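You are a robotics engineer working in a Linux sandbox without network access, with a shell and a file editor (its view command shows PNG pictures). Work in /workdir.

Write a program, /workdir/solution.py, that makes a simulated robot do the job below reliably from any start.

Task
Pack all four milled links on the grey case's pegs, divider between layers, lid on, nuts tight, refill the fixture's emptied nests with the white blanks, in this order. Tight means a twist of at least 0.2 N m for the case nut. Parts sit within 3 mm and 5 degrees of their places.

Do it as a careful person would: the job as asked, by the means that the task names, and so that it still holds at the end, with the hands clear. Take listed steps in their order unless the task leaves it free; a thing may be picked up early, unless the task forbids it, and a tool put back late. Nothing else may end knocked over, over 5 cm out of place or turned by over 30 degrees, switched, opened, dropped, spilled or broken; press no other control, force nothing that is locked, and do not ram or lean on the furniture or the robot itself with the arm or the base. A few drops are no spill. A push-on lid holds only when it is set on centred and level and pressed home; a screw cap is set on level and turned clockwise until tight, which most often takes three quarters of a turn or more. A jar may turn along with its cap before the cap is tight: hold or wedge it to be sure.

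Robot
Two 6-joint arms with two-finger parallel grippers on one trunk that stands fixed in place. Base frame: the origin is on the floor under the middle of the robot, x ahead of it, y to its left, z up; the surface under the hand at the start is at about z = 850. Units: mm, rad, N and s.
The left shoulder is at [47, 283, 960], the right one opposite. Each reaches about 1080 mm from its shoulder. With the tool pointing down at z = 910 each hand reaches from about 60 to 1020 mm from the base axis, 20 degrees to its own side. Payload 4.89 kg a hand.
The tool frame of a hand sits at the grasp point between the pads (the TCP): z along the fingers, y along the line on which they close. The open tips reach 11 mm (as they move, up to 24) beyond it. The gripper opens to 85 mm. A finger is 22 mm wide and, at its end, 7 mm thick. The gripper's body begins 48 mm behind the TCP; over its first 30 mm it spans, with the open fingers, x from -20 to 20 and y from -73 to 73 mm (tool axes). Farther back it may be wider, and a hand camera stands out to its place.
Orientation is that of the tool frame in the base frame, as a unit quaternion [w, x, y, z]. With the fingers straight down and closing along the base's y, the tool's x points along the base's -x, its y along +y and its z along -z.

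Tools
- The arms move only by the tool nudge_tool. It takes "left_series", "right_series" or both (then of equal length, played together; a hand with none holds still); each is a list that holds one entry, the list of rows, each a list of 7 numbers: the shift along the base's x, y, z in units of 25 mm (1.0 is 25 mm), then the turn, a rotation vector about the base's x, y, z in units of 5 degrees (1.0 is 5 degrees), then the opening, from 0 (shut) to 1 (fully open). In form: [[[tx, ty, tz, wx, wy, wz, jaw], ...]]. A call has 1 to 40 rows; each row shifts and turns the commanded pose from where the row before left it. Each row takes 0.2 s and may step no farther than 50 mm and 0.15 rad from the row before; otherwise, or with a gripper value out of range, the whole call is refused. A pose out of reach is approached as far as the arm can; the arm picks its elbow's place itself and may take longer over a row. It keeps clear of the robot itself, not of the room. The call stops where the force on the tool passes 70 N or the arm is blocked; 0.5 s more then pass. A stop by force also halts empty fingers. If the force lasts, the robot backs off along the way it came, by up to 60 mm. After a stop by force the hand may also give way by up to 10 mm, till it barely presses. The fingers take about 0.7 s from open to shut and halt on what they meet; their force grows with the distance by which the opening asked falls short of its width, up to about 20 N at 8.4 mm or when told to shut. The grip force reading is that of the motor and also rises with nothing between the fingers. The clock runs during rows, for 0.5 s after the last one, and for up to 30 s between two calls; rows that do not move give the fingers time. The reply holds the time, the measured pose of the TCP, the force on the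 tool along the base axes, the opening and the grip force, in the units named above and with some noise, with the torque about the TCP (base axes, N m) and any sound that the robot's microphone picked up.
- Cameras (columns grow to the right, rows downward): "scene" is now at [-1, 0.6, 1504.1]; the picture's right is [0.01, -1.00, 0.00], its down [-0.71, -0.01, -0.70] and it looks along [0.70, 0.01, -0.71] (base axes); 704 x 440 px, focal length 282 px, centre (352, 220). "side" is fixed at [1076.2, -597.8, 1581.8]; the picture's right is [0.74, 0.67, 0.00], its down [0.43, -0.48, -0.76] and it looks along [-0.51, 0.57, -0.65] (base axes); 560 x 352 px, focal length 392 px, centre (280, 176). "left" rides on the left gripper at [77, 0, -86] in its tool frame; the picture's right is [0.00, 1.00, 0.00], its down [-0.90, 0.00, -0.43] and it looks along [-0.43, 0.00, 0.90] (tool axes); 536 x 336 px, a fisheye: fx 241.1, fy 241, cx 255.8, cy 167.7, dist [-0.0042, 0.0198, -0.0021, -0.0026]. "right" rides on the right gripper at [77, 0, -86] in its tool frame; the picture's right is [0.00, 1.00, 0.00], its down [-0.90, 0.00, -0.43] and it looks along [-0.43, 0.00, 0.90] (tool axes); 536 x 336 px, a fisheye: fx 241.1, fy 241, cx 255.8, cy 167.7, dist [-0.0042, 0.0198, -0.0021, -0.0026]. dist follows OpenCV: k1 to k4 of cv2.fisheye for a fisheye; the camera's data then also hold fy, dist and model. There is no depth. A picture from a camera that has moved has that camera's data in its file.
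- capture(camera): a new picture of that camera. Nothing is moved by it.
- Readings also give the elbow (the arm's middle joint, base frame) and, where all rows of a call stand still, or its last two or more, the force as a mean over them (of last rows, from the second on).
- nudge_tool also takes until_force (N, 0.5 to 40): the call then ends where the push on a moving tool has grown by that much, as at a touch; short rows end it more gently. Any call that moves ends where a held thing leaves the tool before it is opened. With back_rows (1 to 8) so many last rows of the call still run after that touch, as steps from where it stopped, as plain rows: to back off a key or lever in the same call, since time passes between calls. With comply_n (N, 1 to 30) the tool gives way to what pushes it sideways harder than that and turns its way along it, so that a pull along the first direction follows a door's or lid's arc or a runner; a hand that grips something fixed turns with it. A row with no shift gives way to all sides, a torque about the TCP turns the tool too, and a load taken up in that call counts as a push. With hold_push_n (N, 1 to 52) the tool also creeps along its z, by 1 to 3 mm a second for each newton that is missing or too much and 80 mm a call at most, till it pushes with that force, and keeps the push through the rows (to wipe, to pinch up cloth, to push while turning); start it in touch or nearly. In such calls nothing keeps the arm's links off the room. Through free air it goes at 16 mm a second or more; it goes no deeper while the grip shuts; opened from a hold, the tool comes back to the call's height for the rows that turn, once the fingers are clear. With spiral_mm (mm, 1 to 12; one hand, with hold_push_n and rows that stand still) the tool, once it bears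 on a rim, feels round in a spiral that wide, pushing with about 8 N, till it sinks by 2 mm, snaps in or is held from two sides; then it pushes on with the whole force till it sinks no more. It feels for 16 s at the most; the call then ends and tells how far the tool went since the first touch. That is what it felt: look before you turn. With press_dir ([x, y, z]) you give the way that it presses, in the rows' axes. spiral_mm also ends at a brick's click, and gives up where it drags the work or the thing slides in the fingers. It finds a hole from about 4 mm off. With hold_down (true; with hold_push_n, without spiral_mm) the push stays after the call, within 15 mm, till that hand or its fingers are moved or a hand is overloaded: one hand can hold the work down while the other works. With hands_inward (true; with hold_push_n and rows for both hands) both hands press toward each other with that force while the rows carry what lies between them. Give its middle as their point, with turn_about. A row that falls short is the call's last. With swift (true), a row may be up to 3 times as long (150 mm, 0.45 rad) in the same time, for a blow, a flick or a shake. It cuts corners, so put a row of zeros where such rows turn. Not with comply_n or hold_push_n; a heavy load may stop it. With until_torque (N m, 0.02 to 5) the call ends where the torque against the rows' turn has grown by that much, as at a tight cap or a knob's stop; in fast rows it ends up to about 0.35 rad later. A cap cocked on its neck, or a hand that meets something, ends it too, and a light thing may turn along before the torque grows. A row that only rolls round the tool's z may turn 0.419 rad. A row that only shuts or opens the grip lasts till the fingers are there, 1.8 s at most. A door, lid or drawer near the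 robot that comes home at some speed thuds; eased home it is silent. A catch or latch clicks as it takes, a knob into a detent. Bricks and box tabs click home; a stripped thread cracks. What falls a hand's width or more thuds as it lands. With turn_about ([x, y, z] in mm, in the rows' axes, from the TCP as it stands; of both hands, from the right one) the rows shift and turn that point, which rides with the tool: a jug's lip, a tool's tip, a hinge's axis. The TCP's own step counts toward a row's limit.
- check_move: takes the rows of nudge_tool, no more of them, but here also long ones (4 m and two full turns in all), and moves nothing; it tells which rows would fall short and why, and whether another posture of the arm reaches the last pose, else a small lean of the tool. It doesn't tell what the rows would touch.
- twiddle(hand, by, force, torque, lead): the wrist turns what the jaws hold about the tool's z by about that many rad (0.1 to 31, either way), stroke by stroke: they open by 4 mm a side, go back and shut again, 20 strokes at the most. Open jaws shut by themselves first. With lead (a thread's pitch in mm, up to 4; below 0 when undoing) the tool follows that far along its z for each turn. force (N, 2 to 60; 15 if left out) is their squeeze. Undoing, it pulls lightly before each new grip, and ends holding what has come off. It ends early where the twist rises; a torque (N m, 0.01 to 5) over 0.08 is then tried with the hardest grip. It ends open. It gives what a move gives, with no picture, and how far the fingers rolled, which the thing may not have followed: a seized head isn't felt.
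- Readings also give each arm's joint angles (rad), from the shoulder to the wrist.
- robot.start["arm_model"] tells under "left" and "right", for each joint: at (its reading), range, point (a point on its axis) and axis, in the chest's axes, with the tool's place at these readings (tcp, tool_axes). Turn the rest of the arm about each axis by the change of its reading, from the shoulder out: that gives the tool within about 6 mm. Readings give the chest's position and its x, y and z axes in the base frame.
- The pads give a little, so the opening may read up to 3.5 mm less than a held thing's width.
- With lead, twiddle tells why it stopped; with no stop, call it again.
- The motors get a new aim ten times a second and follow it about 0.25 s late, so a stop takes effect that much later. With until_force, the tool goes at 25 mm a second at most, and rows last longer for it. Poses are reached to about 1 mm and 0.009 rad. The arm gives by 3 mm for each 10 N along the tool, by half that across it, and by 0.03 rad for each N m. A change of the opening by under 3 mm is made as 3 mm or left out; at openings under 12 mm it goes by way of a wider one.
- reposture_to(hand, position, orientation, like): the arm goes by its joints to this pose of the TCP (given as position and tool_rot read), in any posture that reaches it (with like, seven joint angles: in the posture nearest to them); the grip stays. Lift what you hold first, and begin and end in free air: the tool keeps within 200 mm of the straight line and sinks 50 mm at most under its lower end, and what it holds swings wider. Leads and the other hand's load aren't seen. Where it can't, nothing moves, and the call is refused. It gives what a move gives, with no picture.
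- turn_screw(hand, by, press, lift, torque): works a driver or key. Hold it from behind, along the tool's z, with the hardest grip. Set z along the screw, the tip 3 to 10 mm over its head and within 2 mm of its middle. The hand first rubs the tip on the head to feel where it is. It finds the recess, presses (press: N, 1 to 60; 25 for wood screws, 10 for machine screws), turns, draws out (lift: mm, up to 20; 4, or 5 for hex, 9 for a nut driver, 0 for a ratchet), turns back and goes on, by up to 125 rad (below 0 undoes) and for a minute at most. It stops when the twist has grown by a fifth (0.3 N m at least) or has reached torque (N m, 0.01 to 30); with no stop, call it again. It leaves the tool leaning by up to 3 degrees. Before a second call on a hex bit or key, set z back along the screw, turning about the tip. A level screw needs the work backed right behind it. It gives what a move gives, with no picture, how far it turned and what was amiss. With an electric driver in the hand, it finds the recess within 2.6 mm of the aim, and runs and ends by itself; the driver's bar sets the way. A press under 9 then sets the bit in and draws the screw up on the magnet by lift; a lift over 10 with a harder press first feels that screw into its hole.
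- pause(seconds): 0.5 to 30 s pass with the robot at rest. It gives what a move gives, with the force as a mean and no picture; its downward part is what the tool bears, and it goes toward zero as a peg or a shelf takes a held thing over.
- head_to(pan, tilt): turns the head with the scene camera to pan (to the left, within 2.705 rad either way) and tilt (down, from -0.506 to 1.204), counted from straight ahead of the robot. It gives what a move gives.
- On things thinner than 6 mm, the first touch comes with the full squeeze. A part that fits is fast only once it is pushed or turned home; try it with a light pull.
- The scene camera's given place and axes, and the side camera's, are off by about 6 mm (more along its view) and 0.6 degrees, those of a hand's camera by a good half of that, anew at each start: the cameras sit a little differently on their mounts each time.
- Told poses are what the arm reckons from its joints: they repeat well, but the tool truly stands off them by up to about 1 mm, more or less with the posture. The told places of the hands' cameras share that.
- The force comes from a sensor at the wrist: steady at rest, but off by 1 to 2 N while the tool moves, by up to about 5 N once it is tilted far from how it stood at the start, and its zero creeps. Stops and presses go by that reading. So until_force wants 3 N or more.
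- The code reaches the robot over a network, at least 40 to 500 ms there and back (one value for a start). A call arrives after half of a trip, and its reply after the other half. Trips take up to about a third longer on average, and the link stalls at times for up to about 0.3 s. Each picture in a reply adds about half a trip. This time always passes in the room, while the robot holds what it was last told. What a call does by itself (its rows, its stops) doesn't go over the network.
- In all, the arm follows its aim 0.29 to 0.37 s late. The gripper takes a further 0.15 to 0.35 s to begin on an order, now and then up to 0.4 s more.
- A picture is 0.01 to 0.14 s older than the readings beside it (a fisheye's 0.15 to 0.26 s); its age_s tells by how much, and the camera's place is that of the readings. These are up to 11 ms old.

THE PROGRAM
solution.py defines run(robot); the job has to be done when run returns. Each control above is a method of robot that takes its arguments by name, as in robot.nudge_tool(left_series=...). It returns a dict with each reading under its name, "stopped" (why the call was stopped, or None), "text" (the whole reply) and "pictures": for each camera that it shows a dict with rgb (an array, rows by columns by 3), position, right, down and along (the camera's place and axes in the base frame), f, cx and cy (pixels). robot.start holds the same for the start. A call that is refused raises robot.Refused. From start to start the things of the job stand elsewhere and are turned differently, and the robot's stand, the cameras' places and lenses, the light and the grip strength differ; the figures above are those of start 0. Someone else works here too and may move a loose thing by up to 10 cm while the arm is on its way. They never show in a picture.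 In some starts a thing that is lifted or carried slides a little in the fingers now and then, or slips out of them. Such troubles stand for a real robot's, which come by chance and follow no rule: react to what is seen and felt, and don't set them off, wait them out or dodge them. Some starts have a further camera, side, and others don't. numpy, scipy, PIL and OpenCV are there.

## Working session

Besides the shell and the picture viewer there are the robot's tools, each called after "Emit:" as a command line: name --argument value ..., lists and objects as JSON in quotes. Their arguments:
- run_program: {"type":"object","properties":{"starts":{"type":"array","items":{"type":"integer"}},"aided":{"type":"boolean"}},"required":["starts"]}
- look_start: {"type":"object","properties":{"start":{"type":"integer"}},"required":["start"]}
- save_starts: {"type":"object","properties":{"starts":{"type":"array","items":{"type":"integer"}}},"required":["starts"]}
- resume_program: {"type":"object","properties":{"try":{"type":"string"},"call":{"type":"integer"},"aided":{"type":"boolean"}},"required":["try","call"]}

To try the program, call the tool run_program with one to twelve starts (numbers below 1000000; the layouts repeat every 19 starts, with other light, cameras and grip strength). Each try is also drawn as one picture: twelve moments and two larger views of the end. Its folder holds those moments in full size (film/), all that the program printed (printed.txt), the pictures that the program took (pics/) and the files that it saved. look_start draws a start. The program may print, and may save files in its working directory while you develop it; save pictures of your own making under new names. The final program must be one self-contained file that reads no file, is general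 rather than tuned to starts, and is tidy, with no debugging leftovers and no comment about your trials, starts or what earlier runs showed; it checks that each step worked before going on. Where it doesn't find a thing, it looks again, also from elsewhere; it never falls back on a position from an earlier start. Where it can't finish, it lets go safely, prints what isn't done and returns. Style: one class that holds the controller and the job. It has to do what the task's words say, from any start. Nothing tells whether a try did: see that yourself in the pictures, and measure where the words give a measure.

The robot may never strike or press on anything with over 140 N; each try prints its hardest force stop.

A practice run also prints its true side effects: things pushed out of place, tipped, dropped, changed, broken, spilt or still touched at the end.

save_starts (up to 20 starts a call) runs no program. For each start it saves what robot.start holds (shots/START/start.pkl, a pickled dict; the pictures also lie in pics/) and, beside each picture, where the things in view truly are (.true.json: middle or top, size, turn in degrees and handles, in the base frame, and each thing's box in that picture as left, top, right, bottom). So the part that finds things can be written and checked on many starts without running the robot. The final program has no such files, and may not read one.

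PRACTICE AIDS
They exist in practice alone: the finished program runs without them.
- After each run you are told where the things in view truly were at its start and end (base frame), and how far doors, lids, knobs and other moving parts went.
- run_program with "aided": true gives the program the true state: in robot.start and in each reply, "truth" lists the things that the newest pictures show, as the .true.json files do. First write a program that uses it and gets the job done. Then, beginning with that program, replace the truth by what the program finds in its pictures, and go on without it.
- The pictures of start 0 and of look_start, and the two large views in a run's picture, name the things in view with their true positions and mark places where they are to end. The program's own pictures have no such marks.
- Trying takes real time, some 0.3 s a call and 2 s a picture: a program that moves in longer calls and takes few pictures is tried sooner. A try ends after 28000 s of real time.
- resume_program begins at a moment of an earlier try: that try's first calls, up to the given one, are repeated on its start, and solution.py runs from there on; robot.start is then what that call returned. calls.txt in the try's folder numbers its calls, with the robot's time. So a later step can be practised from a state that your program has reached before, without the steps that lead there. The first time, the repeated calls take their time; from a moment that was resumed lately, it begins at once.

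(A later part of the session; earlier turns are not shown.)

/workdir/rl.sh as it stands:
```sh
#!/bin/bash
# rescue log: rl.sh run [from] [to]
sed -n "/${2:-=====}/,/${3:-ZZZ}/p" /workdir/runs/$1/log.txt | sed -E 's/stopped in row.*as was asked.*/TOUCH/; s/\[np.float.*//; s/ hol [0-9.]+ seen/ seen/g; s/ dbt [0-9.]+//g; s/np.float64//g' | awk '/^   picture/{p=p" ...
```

Emit:
run_program --starts '[2,3,6,13,15,9,17,7]' --aided true

```text
start 2: the program ran to its end; ended at 434 s after 189 calls; force stops 0; side effects: none; picture: runs/029_start2/film.png
truly, at the start (base frame, mm): milled link middle [806.0, 101.0, 935.0], turned 0.0 degrees; milled link middle [806.0, 457.0, 935.0], turned 0.0 degrees; milled link middle [638.0, -350.0, 862.0], turned -2.0 degrees; milled link middle [706.0, -350.0, 862.0], turned 3.0 degrees; case divider middle [484.0, 129.0, 860.0], turned 105.0 degrees; case lid middle [506.0, -249.0, 861.0], turned 85.0 degrees; case nut middle [519.0, -84.0, 858.0], turned -20.0 degrees; case nut middle [492.0, 2.0, 858.0], turned 28.0 degrees; white blank middle [493.0, 259.0, 858.0], turned 103.0 degrees; white blank middle [467.0, 324.0, 858.0], turned 96.0 degrees; aluminium blank middle [638.0, -180.0, 862.0], turned 2.0 degrees; link case middle [655.0, -25.0, 879.0], turned 0.0 degrees; aluminium blank middle [706.0, -177.0, 862.0], turned -3.0 degrees; spindle guard middle [706.0, 648.0, 1343.0], turned to 0.0 degrees (shut 0.0, open 100.0)
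truly, at the end (base frame, mm): milled link middle [626.0, -25.0, 862.0], turned 180.0 degrees; milled link middle [617.0, 334.0, 858.0], turned 151.0 degrees; milled link middle [638.0, -350.0, 862.0], turned -2.0 degrees; milled link middle [706.0, -350.0, 862.0], turned 3.0 degrees; case divider middle [484.0, 129.0, 860.0], turned 105.0 degrees; case lid middle [506.0, -249.0, 861.0], turned 85.0 degrees; case nut middle [519.0, -84.0, 858.0], turned -20.0 degrees; case nut middle [492.0, 2.0, 858.0], turned 28.0 degrees; white blank middle [493.0, 259.0, 858.0], turned 103.0 degrees; white blank middle [467.0, 324.0, 858.0], turned 96.0 degrees
truly, parts that move: spindle guard turns from 0 (shut) to 100 (open) degrees: 0 at the start, 0 to 0 on the way, 0 at the end; vise screw turns from 0 (shut) to 1080 (open) degrees: 0 at the start, 0 to 0 on the way, 0 at the end; sliding jaw slides from -1 (shut) to 12 (open) mm: 0.1 at the start, 0.1 to 0.1 on the way, 0.1 at the end; far left ball plunger slides from 0 (shut) to 2 (open) mm: -0 at the start, -0 to -0 on the way, -0 at the end; far right ball plunger slides from 0 (shut) to 2 (open) mm: 0.1 at the start, 0.1 to 0.1 on the way, 0.1 at the end; near left ball plunger slides from 0 (shut) to 2 (open) mm: -0 at the start, -0 to -0 on the way, -0 at the end
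Setback: the link slipped out of the fingers.
Setback: the link slipped out of the fingers.
Setback: the link slipped out of the fingers.
Setback: the fingers did not get hold of the link.
Setback: the fingers did not get hold of the link.
Setback: the fingers did not get hold of the link.
Setback: the fingers did not get hold of the link.
FAILED left nest
Setback: the link slipped out of the fingers.
OK right nest

start 3: the program ran to its end; ended at 408 s after 183 calls; force stops 0; side effects: none; picture: runs/029_start3/film.png
truly, at the start (base frame, mm): milled link middle [906.0, 1.0, 935.0], turned 0.0 degrees; milled link middle [906.0, 357.0, 935.0], turned 0.0 degrees; milled link middle [738.0, -450.0, 862.0], turned -2.0 degrees; milled link middle [806.0, -450.0, 862.0], turned 3.0 degrees; case divider middle [598.0, 36.0, 860.0], turned 101.0 degrees; case lid middle [593.0, -322.0, 861.0], turned 78.0 degrees; case nut middle [545.0, -111.0, 858.0], turned 10.0 degrees; case nut middle [592.0, -122.0, 858.0], turned -14.0 degrees; white blank middle [566.0, 149.0, 858.0], turned 88.0 degrees; white blank middle [584.0, 236.0, 858.0], turned 86.0 degrees; aluminium blank middle [738.0, -280.0, 862.0], turned 2.0 degrees; link case middle [755.0, -125.0, 879.0], turned 0.0 degrees; aluminium blank middle [806.0, -277.0, 862.0], turned -3.0 degrees; spindle guard middle [806.0, 548.0, 1343.0], turned to 0.0 degrees (shut 0.0, open 100.0); tray for blanks middle [845.0, -280.0, 861.0], turned 0.0 degrees
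truly, at the end (base frame, mm): milled link middle [726.0, -125.0, 862.0], turned -180.0 degrees; milled link middle [784.0, -125.0, 862.0], turned -180.0 degrees; milled link middle [738.0, -450.0, 862.0], turned -2.0 degrees; milled link middle [806.0, -450.0, 862.0], turned 3.0 degrees; case divider middle [598.0, 36.0, 860.0], turned 101.0 degrees; case lid middle [593.0, -322.0, 861.0], turned 78.0 degrees; case nut middle [545.0, -111.0, 858.0], turned 10.0 degrees; case nut middle [592.0, -122.0, 858.0], turned -14.0 degrees; white blank middle [566.0, 149.0, 858.0], turned 88.0 degrees; white blank middle [584.0, 236.0, 858.0], turned 86.0 degrees
truly, parts that move: spindle guard turns from 0 (shut) to 100 (open) degrees: 0 at the start, 0 to 0 on the way, 0 at the end; sliding jaw slides from -1 (shut) to 12 (open) mm: 0.1 at the start, 0.1 to 0.1 on the way, 0.1 at the end; near left ball plunger slides from 0 (shut) to 2 (open) mm: -0 at the start, -0 to -0 on the way, -0 at the end
Setback: the link slipped out of the fingers.
OK left nest
Setback: the link slipped out of the fingers.
Setback: the link slipped out of the fingers.
OK right nest

start 6: the program ran to its end; ended at 303 s after 151 calls; force stops 0; side effects: none; picture: runs/029_start6/film.png
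truly, at the start (base frame, mm): milled link middle [906.0, 151.0, 935.0], turned 0.0 degrees; milled link middle [906.0, 507.0, 935.0], turned 0.0 degrees; milled link middle [738.0, -300.0, 862.0], turned -2.0 degrees; milled link middle [806.0, -300.0, 862.0], turned 3.0 degrees; case divider middle [622.0, 182.0, 860.0], turned 90.0 degrees; case lid middle [613.0, -175.0, 861.0], turned 91.0 degrees; case nut middle [586.0, -34.0, 858.0], turned -4.0 degrees; case nut middle [608.0, 27.0, 858.0], turned -46.0 degrees; white blank middle [606.0, 302.0, 858.0], turned 106.0 degrees; white blank middle [598.0, 378.0, 858.0], turned 92.0 degrees; spindle guard middle [806.0, 698.0, 1343.0], turned to 0.0 degrees (shut 0.0, open 100.0); aluminium blank middle [738.0, -130.0, 862.0], turned 2.0 degrees; four-nest fixture middle [916.0, 335.0, 922.0], turned 0.0 degrees; link case middle [755.0, 25.0, 879.0], turned 0.0 degrees; aluminium blank middle [965.0, 507.0, 935.0], turned 0.0 degrees
truly, at the end (base frame, mm): milled link middle [726.0, 25.0, 862.0], turned 0.0 degrees; milled link middle [784.0, 24.0, 862.0], turned 180.0 degrees; milled link middle [738.0, -300.0, 862.0], turned -2.0 degrees; milled link middle [806.0, -300.0, 862.0], turned 3.0 degrees; case divider middle [622.0, 182.0, 860.0], turned 90.0 degrees; case lid middle [613.0, -175.0, 861.0], turned 91.0 degrees; case nut middle [586.0, -34.0, 858.0], turned -4.0 degrees; case nut middle [608.0, 27.0, 858.0], turned -46.0 degrees; white blank middle [606.0, 302.0, 858.0], turned 106.0 degrees; white blank middle [598.0, 378.0, 858.0], turned 92.0 degrees
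truly, parts that move: spindle guard turns from 0 (shut) to 100 (open) degrees: 0 at the start, 0 to 0 on the way, 0 at the end; vise screw turns from 0 (shut) to 1080 (open) degrees: 0 at the start, 0 to 0 on the way, 0 at the end; sliding jaw slides from -1 (shut) to 12 (open) mm: 0.1 at the start, 0.1 to 0.1 on the way, 0.1 at the end
Setback: the link slipped out of the fingers.
OK left nest
Setback: the link slipped out of the fingers.
OK right nest

start 13: the program ran to its end; ended at 592 s after 236 calls; force stops 0; side effects: none; picture: runs/029_start13/film.png
truly, at the start (base frame, mm): milled link middle [806.0, -49.0, 935.0], turned 0.0 degrees; milled link middle [806.0, 307.0, 935.0], turned 0.0 degrees; milled link middle [638.0, -500.0, 862.0], turned -2.0 degrees; milled link middle [706.0, -500.0, 862.0], turned 3.0 degrees; case divider middle [501.0, -24.0, 860.0], turned 84.0 degrees; case lid middle [479.0, -355.0, 861.0], turned 126.0 degrees; case nut middle [493.0, -190.0, 858.0], turned -23.0 degrees; case nut middle [517.0, -140.0, 858.0], turned -18.0 degrees; white blank middle [492.0, 98.0, 858.0], turned 106.0 degrees; white blank middle [493.0, 221.0, 858.0], turned 99.0 degrees; aluminium blank middle [638.0, -330.0, 862.0], turned 2.0 degrees; link case middle [655.0, -175.0, 879.0], turned 0.0 degrees; aluminium blank middle [706.0, -327.0, 862.0], turned -3.0 degrees; four-nest fixture middle [816.0, 135.0, 922.0], turned 0.0 degrees; tray for blanks middle [745.0, -330.0, 861.0], turned 0.0 degrees; aluminium blank middle [774.0, -330.0, 862.0], turned 1.0 degrees
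truly, at the end (base frame, mm): milled link middle [626.0, -175.0, 862.0], turned 0.0 degrees; milled link middle [684.0, -175.0, 862.0], turned -180.0 degrees; milled link middle [638.0, -500.0, 862.0], turned -2.0 degrees; milled link middle [706.0, -500.0, 862.0], turned 3.0 degrees; case divider middle [501.0, -24.0, 860.0], turned 84.0 degrees; case lid middle [479.0, -355.0, 861.0], turned 126.0 degrees; case nut middle [493.0, -190.0, 858.0], turned -23.0 degrees; case nut middle [517.0, -140.0, 858.0], turned -18.0 degrees; white blank middle [492.0, 98.0, 858.0], turned 106.0 degrees; white blank middle [493.0, 221.0, 858.0], turned 99.0 degrees; aluminium blank middle [638.0, -330.0, 862.0], turned 2.0 degrees; aluminium blank middle [706.0, -327.0, 862.0], turned -3.0 degrees
truly, parts that move: sliding jaw slides from -1 (shut) to 12 (open) mm: 0.1 at the start, 0.1 to 0.1 on the way, 0.1 at the end; spindle guard turns from 0 (shut) to 100 (open) degrees: 0 at the start, 0 to 0 on the way, 0 at the end; vise screw turns from 0 (shut) to 1080 (open) degrees: 0 at the start, 0 to 0 on the way, 0 at the end; near left ball plunger slides from 0 (shut) to 2 (open) mm: -0 at the start, -0 to -0 on the way, -0 at the end
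Setback: the link slipped out of the fingers.
Setback: the fingers did not get hold of the link.
OK left nest
Setback: the link slipped out of the fingers.
OK right nest

start 15: the program ran to its end; ended at 571 s after 233 calls; force stops 0; side effects: none; picture: runs/029_start15/film.png
truly, at the start (base frame, mm): milled link middle [856.0, -49.0, 935.0], turned 0.0 degrees; milled link middle [856.0, 307.0, 935.0], turned 0.0 degrees; milled link middle [688.0, -500.0, 862.0], turned -2.0 degrees; milled link middle [756.0, -500.0, 862.0], turned 3.0 degrees; case divider middle [553.0, -12.0, 860.0], turned 92.0 degrees; case lid middle [437.0, -263.0, 861.0], turned 94.0 degrees; case nut middle [550.0, -198.0, 858.0], turned -6.0 degrees; case nut middle [512.0, -130.0, 858.0], turned -3.0 degrees; white blank middle [560.0, 101.0, 858.0], turned 82.0 degrees; white blank middle [554.0, 214.0, 858.0], turned 161.0 degrees
truly, at the end (base frame, mm): milled link middle [676.0, -175.0, 862.0], turned 0.0 degrees; milled link middle [734.0, -175.0, 862.0], turned 0.0 degrees; milled link middle [688.0, -500.0, 862.0], turned -2.0 degrees; milled link middle [756.0, -500.0, 862.0], turned 3.0 degrees; case divider middle [553.0, -12.0, 860.0], turned 92.0 degrees; case lid middle [437.0, -263.0, 861.0], turned 94.0 degrees; case nut middle [550.0, -198.0, 858.0], turned -6.0 degrees; case nut middle [512.0, -130.0, 858.0], turned -3.0 degrees; white blank middle [560.0, 101.0, 858.0], turned 82.0 degrees; white blank middle [554.0, 214.0, 858.0], turned 161.0 degrees; aluminium blank middle [688.0, -330.0, 862.0], turned 2.0 degrees
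truly, parts that move: sliding jaw slides from -1 (shut) to 12 (open) mm: 0.1 at the start, 0.1 to 0.1 on the way, 0.1 at the end; spindle guard turns from 0 (shut) to 100 (open) degrees: 0 at the start, 0 to 0 on the way, 0 at the end; near left ball plunger slides from 0 (shut) to 2 (open) mm: -0 at the start, -0 to -0 on the way, -0 at the end
Setback: the link slipped out of the fingers.
Setback: the link slipped out of the fingers.
OK left nest
Setback: the link slipped out of the fingers.
OK right nest

start 9: the program ran to its end; ended at 426 s after 190 calls; force stops 0; side effects: none; picture: runs/029_start9/film.png
truly, at the start (base frame, mm): milled link middle [856.0, 51.0, 935.0], turned 0.0 degrees; milled link middle [856.0, 407.0, 935.0], turned 0.0 degrees; milled link middle [688.0, -400.0, 862.0], turned -2.0 degrees; milled link middle [756.0, -400.0, 862.0], turned 3.0 degrees; case divider middle [543.0, 70.0, 860.0], turned 84.0 degrees; case lid middle [497.0, -237.0, 861.0], turned 68.0 degrees; case nut middle [477.0, -46.0, 858.0], turned -17.0 degrees; case nut middle [530.0, -94.0, 858.0], turned 17.0 degrees; white blank middle [557.0, 202.0, 858.0], turned 93.0 degrees; white blank middle [520.0, 282.0, 858.0], turned 54.0 degrees; four-nest fixture middle [866.0, 235.0, 922.0], turned 0.0 degrees; link case middle [705.0, -75.0, 879.0], turned 0.0 degrees
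truly, at the end (base frame, mm): milled link middle [676.0, -75.0, 862.0], turned 180.0 degrees; milled link middle [734.0, -76.0, 862.0], turned 179.0 degrees; milled link middle [688.0, -400.0, 862.0], turned -2.0 degrees; milled link middle [756.0, -400.0, 862.0], turned 3.0 degrees; case divider middle [543.0, 70.0, 860.0], turned 84.0 degrees; case lid middle [497.0, -237.0, 861.0], turned 68.0 degrees; case nut middle [477.0, -46.0, 858.0], turned -17.0 degrees; case nut middle [530.0, -94.0, 858.0], turned 17.0 degrees; white blank middle [557.0, 202.0, 858.0], turned 93.0 degrees; white blank middle [520.0, 282.0, 858.0], turned 54.0 degrees
truly, parts that move: sliding jaw slides from -1 (shut) to 12 (open) mm: 0.1 at the start, 0.1 to 0.1 on the way, 0.1 at the end; spindle guard turns from 0 (shut) to 100 (open) degrees: 0 at the start, 0 to 0 on the way, 0 at the end; spindle turns from 0 (shut) to 360 (open) degrees: 0 at the start, 0 to 0 on the way, 0 at the end; near left ball plunger slides from 0 (shut) to 2 (open) mm: -0 at the start, -0 to -0 on the way, -0 at the end; near right ball plunger slides from 0 (shut) to 2 (open) mm: 0.1 at the start, 0.1 to 0.1 on the way, 0.1 at the end
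Setback: the link slipped out of the fingers.
Setback: the link slipped out of the fingers.
OK left nest
Setback: the link slipped out of the fingers.
Setback: the link slipped out of the fingers.
OK right nest

start 17: the program ran to its end; ended at 304 s after 152 calls; force stops 0; side effects: none; picture: runs/029_start17/film.png
truly, at the start (base frame, mm): milled link middle [856.0, 1.0, 935.0], turned 0.0 degrees; milled link middle [856.0, 357.0, 935.0], turned 0.0 degrees; milled link middle [688.0, -450.0, 862.0], turned -2.0 degrees; milled link middle [756.0, -450.0, 862.0], turned 3.0 degrees; case divider middle [564.0, 39.0, 860.0], turned 103.0 degrees; case lid middle [533.0, -311.0, 861.0], turned 100.0 degrees; case nut middle [486.0, -127.0, 858.0], turned 11.0 degrees; case nut middle [518.0, -76.0, 858.0], turned 36.0 degrees; white blank middle [513.0, 153.0, 858.0], turned -97.0 degrees; white blank middle [572.0, 247.0, 858.0], turned 85.0 degrees; aluminium blank middle [688.0, -280.0, 862.0], turned 2.0 degrees; four-nest fixture middle [866.0, 185.0, 922.0], turned 0.0 degrees; link case middle [705.0, -125.0, 879.0], turned 0.0 degrees
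truly, at the end (base frame, mm): milled link middle [676.0, -125.0, 862.0], turned 0.0 degrees; milled link middle [734.0, -125.0, 862.0], turned 180.0 degrees; milled link middle [688.0, -450.0, 862.0], turned -2.0 degrees; milled link middle [756.0, -450.0, 862.0], turned 3.0 degrees; case divider middle [564.0, 39.0, 860.0], turned 103.0 degrees; case lid middle [533.0, -311.0, 861.0], turned 100.0 degrees; case nut middle [486.0, -127.0, 858.0], turned 11.0 degrees; case nut middle [518.0, -76.0, 858.0], turned 36.0 degrees; white blank middle [513.0, 153.0, 858.0], turned -97.0 degrees; white blank middle [572.0, 247.0, 858.0], turned 85.0 degrees; aluminium blank middle [688.0, -280.0, 862.0], turned 2.0 degrees
truly, parts that move: sliding jaw slides from -1 (shut) to 12 (open) mm: 0.1 at the start, 0.1 to 0.1 on the way, 0.1 at the end; spindle guard turns from 0 (shut) to 100 (open) degrees: 0 at the start, 0 to 0 on the way, 0 at the end; near left ball plunger slides from 0 (shut) to 2 (open) mm: -0 at the start, -0 to -0 on the way, -0 at the end
Setback: the link slipped out of the fingers.
OK left nest
Setback: the link slipped out of the fingers.
OK right nest

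start 7: the program ran to its end; ended at 518 s after 219 calls; force stops 0; side effects: none; picture: runs/029_start7/film.png
truly, at the start (base frame, mm): milled link middle [806.0, 1.0, 935.0], turned 0.0 degrees; milled link middle [806.0, 357.0, 935.0], turned 0.0 degrees; milled link middle [638.0, -450.0, 862.0], turned -2.0 degrees; milled link middle [706.0, -450.0, 862.0], turned 3.0 degrees; case divider middle [512.0, 28.0, 860.0], turned 96.0 degrees; case lid middle [412.0, -255.0, 861.0], turned 97.0 degrees; case nut middle [415.0, -85.0, 858.0], turned 4.0 degrees; case nut middle [462.0, -114.0, 858.0], turned 22.0 degrees; white blank middle [469.0, 153.0, 858.0], turned 107.0 degrees; white blank middle [512.0, 255.0, 858.0], turned 116.0 degrees; aluminium blank middle [638.0, -280.0, 862.0], turned 2.0 degrees; link case middle [655.0, -125.0, 879.0], turned 0.0 degrees; aluminium blank middle [706.0, -277.0, 862.0], turned -3.0 degrees; tray for blanks middle [745.0, -280.0, 861.0], turned 0.0 degrees; aluminium blank middle [774.0, -280.0, 862.0], turned 1.0 degrees
truly, at the end (base frame, mm): milled link middle [626.0, -125.0, 862.0], turned 0.0 degrees; milled link middle [684.0, -124.0, 862.0], turned 180.0 degrees; milled link middle [638.0, -450.0, 862.0], turned -2.0 degrees; milled link middle [706.0, -450.0, 862.0], turned 3.0 degrees; case divider middle [512.0, 28.0, 860.0], turned 96.0 degrees; case lid middle [412.0, -255.0, 861.0], turned 97.0 degrees; case nut middle [415.0, -85.0, 858.0], turned 4.0 degrees; case nut middle [462.0, -114.0, 858.0], turned 22.0 degrees; white blank middle [469.0, 153.0, 858.0], turned 107.0 degrees; white blank middle [512.0, 255.0, 858.0], turned 116.0 degrees; aluminium blank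 middle [638.0, -280.0, 862.0], turned 2.0 degrees
truly, parts that move: vise screw turns from 0 (shut) to 1080 (open) degrees: 0 at the start, 0 to 0 on the way, 0 at the end; sliding jaw slides from -1 (shut) to 12 (open) mm: 0.1 at the start, 0.1 to 0.1 on the way, 0.1 at the end; far right ball plunger slides from 0 (shut) to 2 (open) mm: 0.1 at the start, 0.1 to 0.1 on the way, 0.1 at the end; spindle guard turns from 0 (shut) to 100 (open) degrees: 0 at the start, 0 to 0 on the way, 0 at the end; near left ball plunger slides from 0 (shut) to 2 (open) mm: -0 at the start, -0 to -0 on the way, -0 at the end
Setback: the link slipped out of the fingers.
Setback: the link slipped out of the fingers.
OK left nest
Setback: the link slipped out of the fingers.
OK right nest
```

```bash
cd /workdir && ls && cat build.sh && wc -l src/* && ./rl.sh 029_start2 | head -150
```

```text
__pycache__
base.py
boxes.txt
build.sh
calL0.npy
chk.sh
crop.py
dev.py
e1.py
ed.py
exp1.py
exp2.py
exp3.py
exp4.py
exp5.py
exp6.py
exp7.py
geo.py
geo2.py
hz.py
kin.py
lay.py
lg.sh
mk3.sh
mont.py
nutdata.pkl
pics
pm.py
res.py
rl.sh
runs
rv.py
shots
solution.py
src
src_v14
src_v21
src_v23
start0
t1.py
t10.py
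t11.py
t12.py
t13.py
t14.py
t15.py
t16.py
t17.py
t18.py
t19.py
t2.py
t20.py
t21.py
t22.py
t23.py
t24.py
t25.py
t26.py
t27.py
t28.py
t28h.py
t29.py
t3.py
t30.py
t31.py
t4.py
t5.py
t6.py
t7.py
t8.py
t9.py
tq.py
v
vis.py
#!/bin/bash
# build.sh [final]
cd /workdir
if [ "$1" = final ]; then cat src/[0-9]_*.py | grep -v '#DBG$' > solution.py; else cat src/[0-9]_*.py > solution.py; fi
python3 -m py_compile solution.py && wc -l solution.py
  294 src/1_head.py
  150 src/2_arms.py
  239 src/3_vision.py
  151 src/4_find.py
  179 src/5_handle.py
  206 src/6_rescue.py
   75 src/7_nuts.py
  194 src/8_job.py
 1488 total
===== link left nest 105.9 call 53
    pics 20
  grip left link (805.6 438.1 955.4 y-90.07 t25.41) short 0.7 width 31.6 38.8 [-1.1, -0.5, -0.1]
DROPPED link [773.5 328.4 993.9] 0.0 [([777.0, 379.0, 944.0], 31.0, 10)]
!!!!! SETBACK the link slipped out of the fingers call 63 (759.7 341.3 965.2 y-43.29 t0.21)
    pics 22 23
  inspect [760. 341.] <link (776.5 380.2 936.1 y-58.76 t10.18) sup 0.98 seen 0.81>0.97RNL
    pics 24 25
  inspect [777. 380.] <link (776.5 380.1 935.6 y-58.83 t9.92) sup 0.88 seen 1.00>0.87RNL
  seize <link (776.5 380.2 936.1 y-58.76 t10.18) sup 0.98 seen 0.81> ('left', 29.2, ('(779.2 376.5 961.7 y-58.76 t10.18)', 10, 0.0))
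  grip left link (779.2 376.5 961.7 y-58.76 t10.18) short 2.1 width 31.6 40.0 [-0.3, -1.2, 0.3]
DROPPED link [ 655.3  275.2 1000.3] 0.0 [([650.0, 298.0, 942.0], 79.0, 8)]
!!!!! SETBACK the link slipped out of the fingers call 80 (652.5 275.9 972.4 y-19.13 t7.33)
    pics 27 28
  inspect [653. 276.] <link (650.5 297.1 933.9 y-10.83 t7.74) sup 0.97 seen 0.87>0.96RNL
  seize <link (650.5 297.1 933.9 y-10.83 t7.74) sup 0.97 seen 0.87> ('left', 29.7, ('(647.0 297.6 959.6 y-10.83 t7.74)', 10, 0.0))
  grip left link (647.0 297.6 959.6 y-10.83 t7.74) short 0.7 width 31.6 40.2 [-0.4, -0.1, 0.9]
DROPPED link [647.3 297.4 983.4] 0.0 [([617.0, 334.0, 858.0], 151.0, 0)]
!!!!! SETBACK the link slipped out of the fingers call 91 (650.2 297.0 957.9 y-10.83 t7.74)
    pics 30 31
  inspect [650. 297.] <link (616.5 333.1 849.4 y61.29 t1.30) sup 1.00 seen 1.00>1.00RNL
    pics 32 33
  inspect [617. 333.] <link (616.0 333.2 849.5 y61.29 t0.33) sup 1.00 seen 1.00>1.00RNL
  seize <link (616.0 333.2 849.5 y61.29 t0.33) sup 1.00 seen 1.00> ('left', 28.9, ('(619.4 339.1 878.0 y61.29 t25.41)', 10, 0.0))
  grip left link (619.4 339.1 878.0 y61.29 t25.41) short 79.6 width 41.5 0.2 [0.1, 0.0, 1.1]
!!!!! SETBACK the fingers did not get hold of the link call 106 (616.0 333.2 849.5 y61.29 t0.33)
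    pics 34 35
  inspect [616. 333.] <link (616.5 333.1 849.5 y61.31 t0.31) sup 1.00 seen 1.00>0.96RNL
  seize <link (616.5 333.1 849.5 y61.31 t0.31) sup 1.00 seen 1.00> ('left', (27.1), ('(607.8 317.4 877.1 y-118.69 t38.29)', 10, 0.0))
  grip left link (607.8 317.4 877.1 y-118.69 t38.29) short 69.0 width 41.5 0.0 [-1.8, -0.5, -0.6]
!!!!! SETBACK the fingers did not get hold of the link call 115 (616.5 333.1 849.5 y61.31 t0.31)
    pics 36 37
  inspect [616. 333.] <link (616.1 333.4 849.8 y61.28 t0.58) sup 1.00 seen 1.00>0.92RNL
  seize <link (616.1 333.4 849.8 y61.28 t0.58) sup 1.00 seen 1.00> ('left', (24.9), ('(624.9 349.0 875.9 y-118.72 t0.58)', 10, 0.0))
  grip left link (624.9 349.0 875.9 y-118.72 t0.58) short 79.4 width 41.5 0.9 [0.4, -0.3, 1.4]
!!!!! SETBACK the fingers did not get hold of the link call 124 (616.1 333.4 849.8 y61.28 t0.58)
    pics 38 39
  inspect [616. 333.] <link (616.1 333.2 849.7 y61.29 t0.37) sup 1.00 seen 1.00>0.88RNL
  seize <link (616.1 333.2 849.7 y61.29 t0.37) sup 1.00 seen 1.00> ('left', (23.4), ('(599.4 302.3 875.5 y61.29 t0.37)', 10, 0.0))
  grip left link (599.4 302.3 875.5 y61.29 t0.37) short 37.0 width 41.5 0.1 [-1.9, 0.1, 0.9]
!!!!! SETBACK the fingers did not get hold of the link call 134 (616.1 333.2 849.7 y61.29 t0.37)
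===== link right nest 314.9 call 134
    pics 40
  grip left link (805.9 100.9 955.7 y89.83 t25.52) short 0.4 width 31.6 39.6 [0.3, 0.5, 0.7]
DROPPED link [675.6  28.2 977.6] 0.0 [([716.0, 56.0, 885.0], 0.0, 35)]
!!!!! SETBACK the link slipped out of the fingers call 145 (675.6 27.6 949.4 y89.55 t0.18)
    pics 42 43
  inspect [676.  28.] <link (715.9 50.5 878.8 y-90.38 t34.87) sup 0.97 seen 0.93>0.96RNL
    pics 44 45
  inspect [716.  50.] <link (715.9 50.4 878.1 y-90.50 t34.78) sup 0.96 seen 1.00>0.96RNL
  seize <link (715.9 50.4 878.1 y-90.50 t34.78) sup 0.96 seen 1.00> ('left', 27.2, ('(716.1 43.3 916.7 y-90.50 t3.24)', 10, 0.0))
  grip left link (716.1 43.3 916.7 y-90.50 t3.24) short 1.1 width 31.6 39.5 [-1.2, -0.1, 0.6]
  laid link 315.7902884531346 0 3.2
    pics 46
  pocket <link (315.9 -1.4 850.0 y89.46 t0.02) sup 1.00 seen 1.00> 0.091
    pics 47
    pics 48
  grip right link (316.5 -7.7 877.9 y-90.63 t25.45) short 1.0 width 31.6 40.2 [-1.0, -0.1, 0.6]
    pics 49
    pics 50
```

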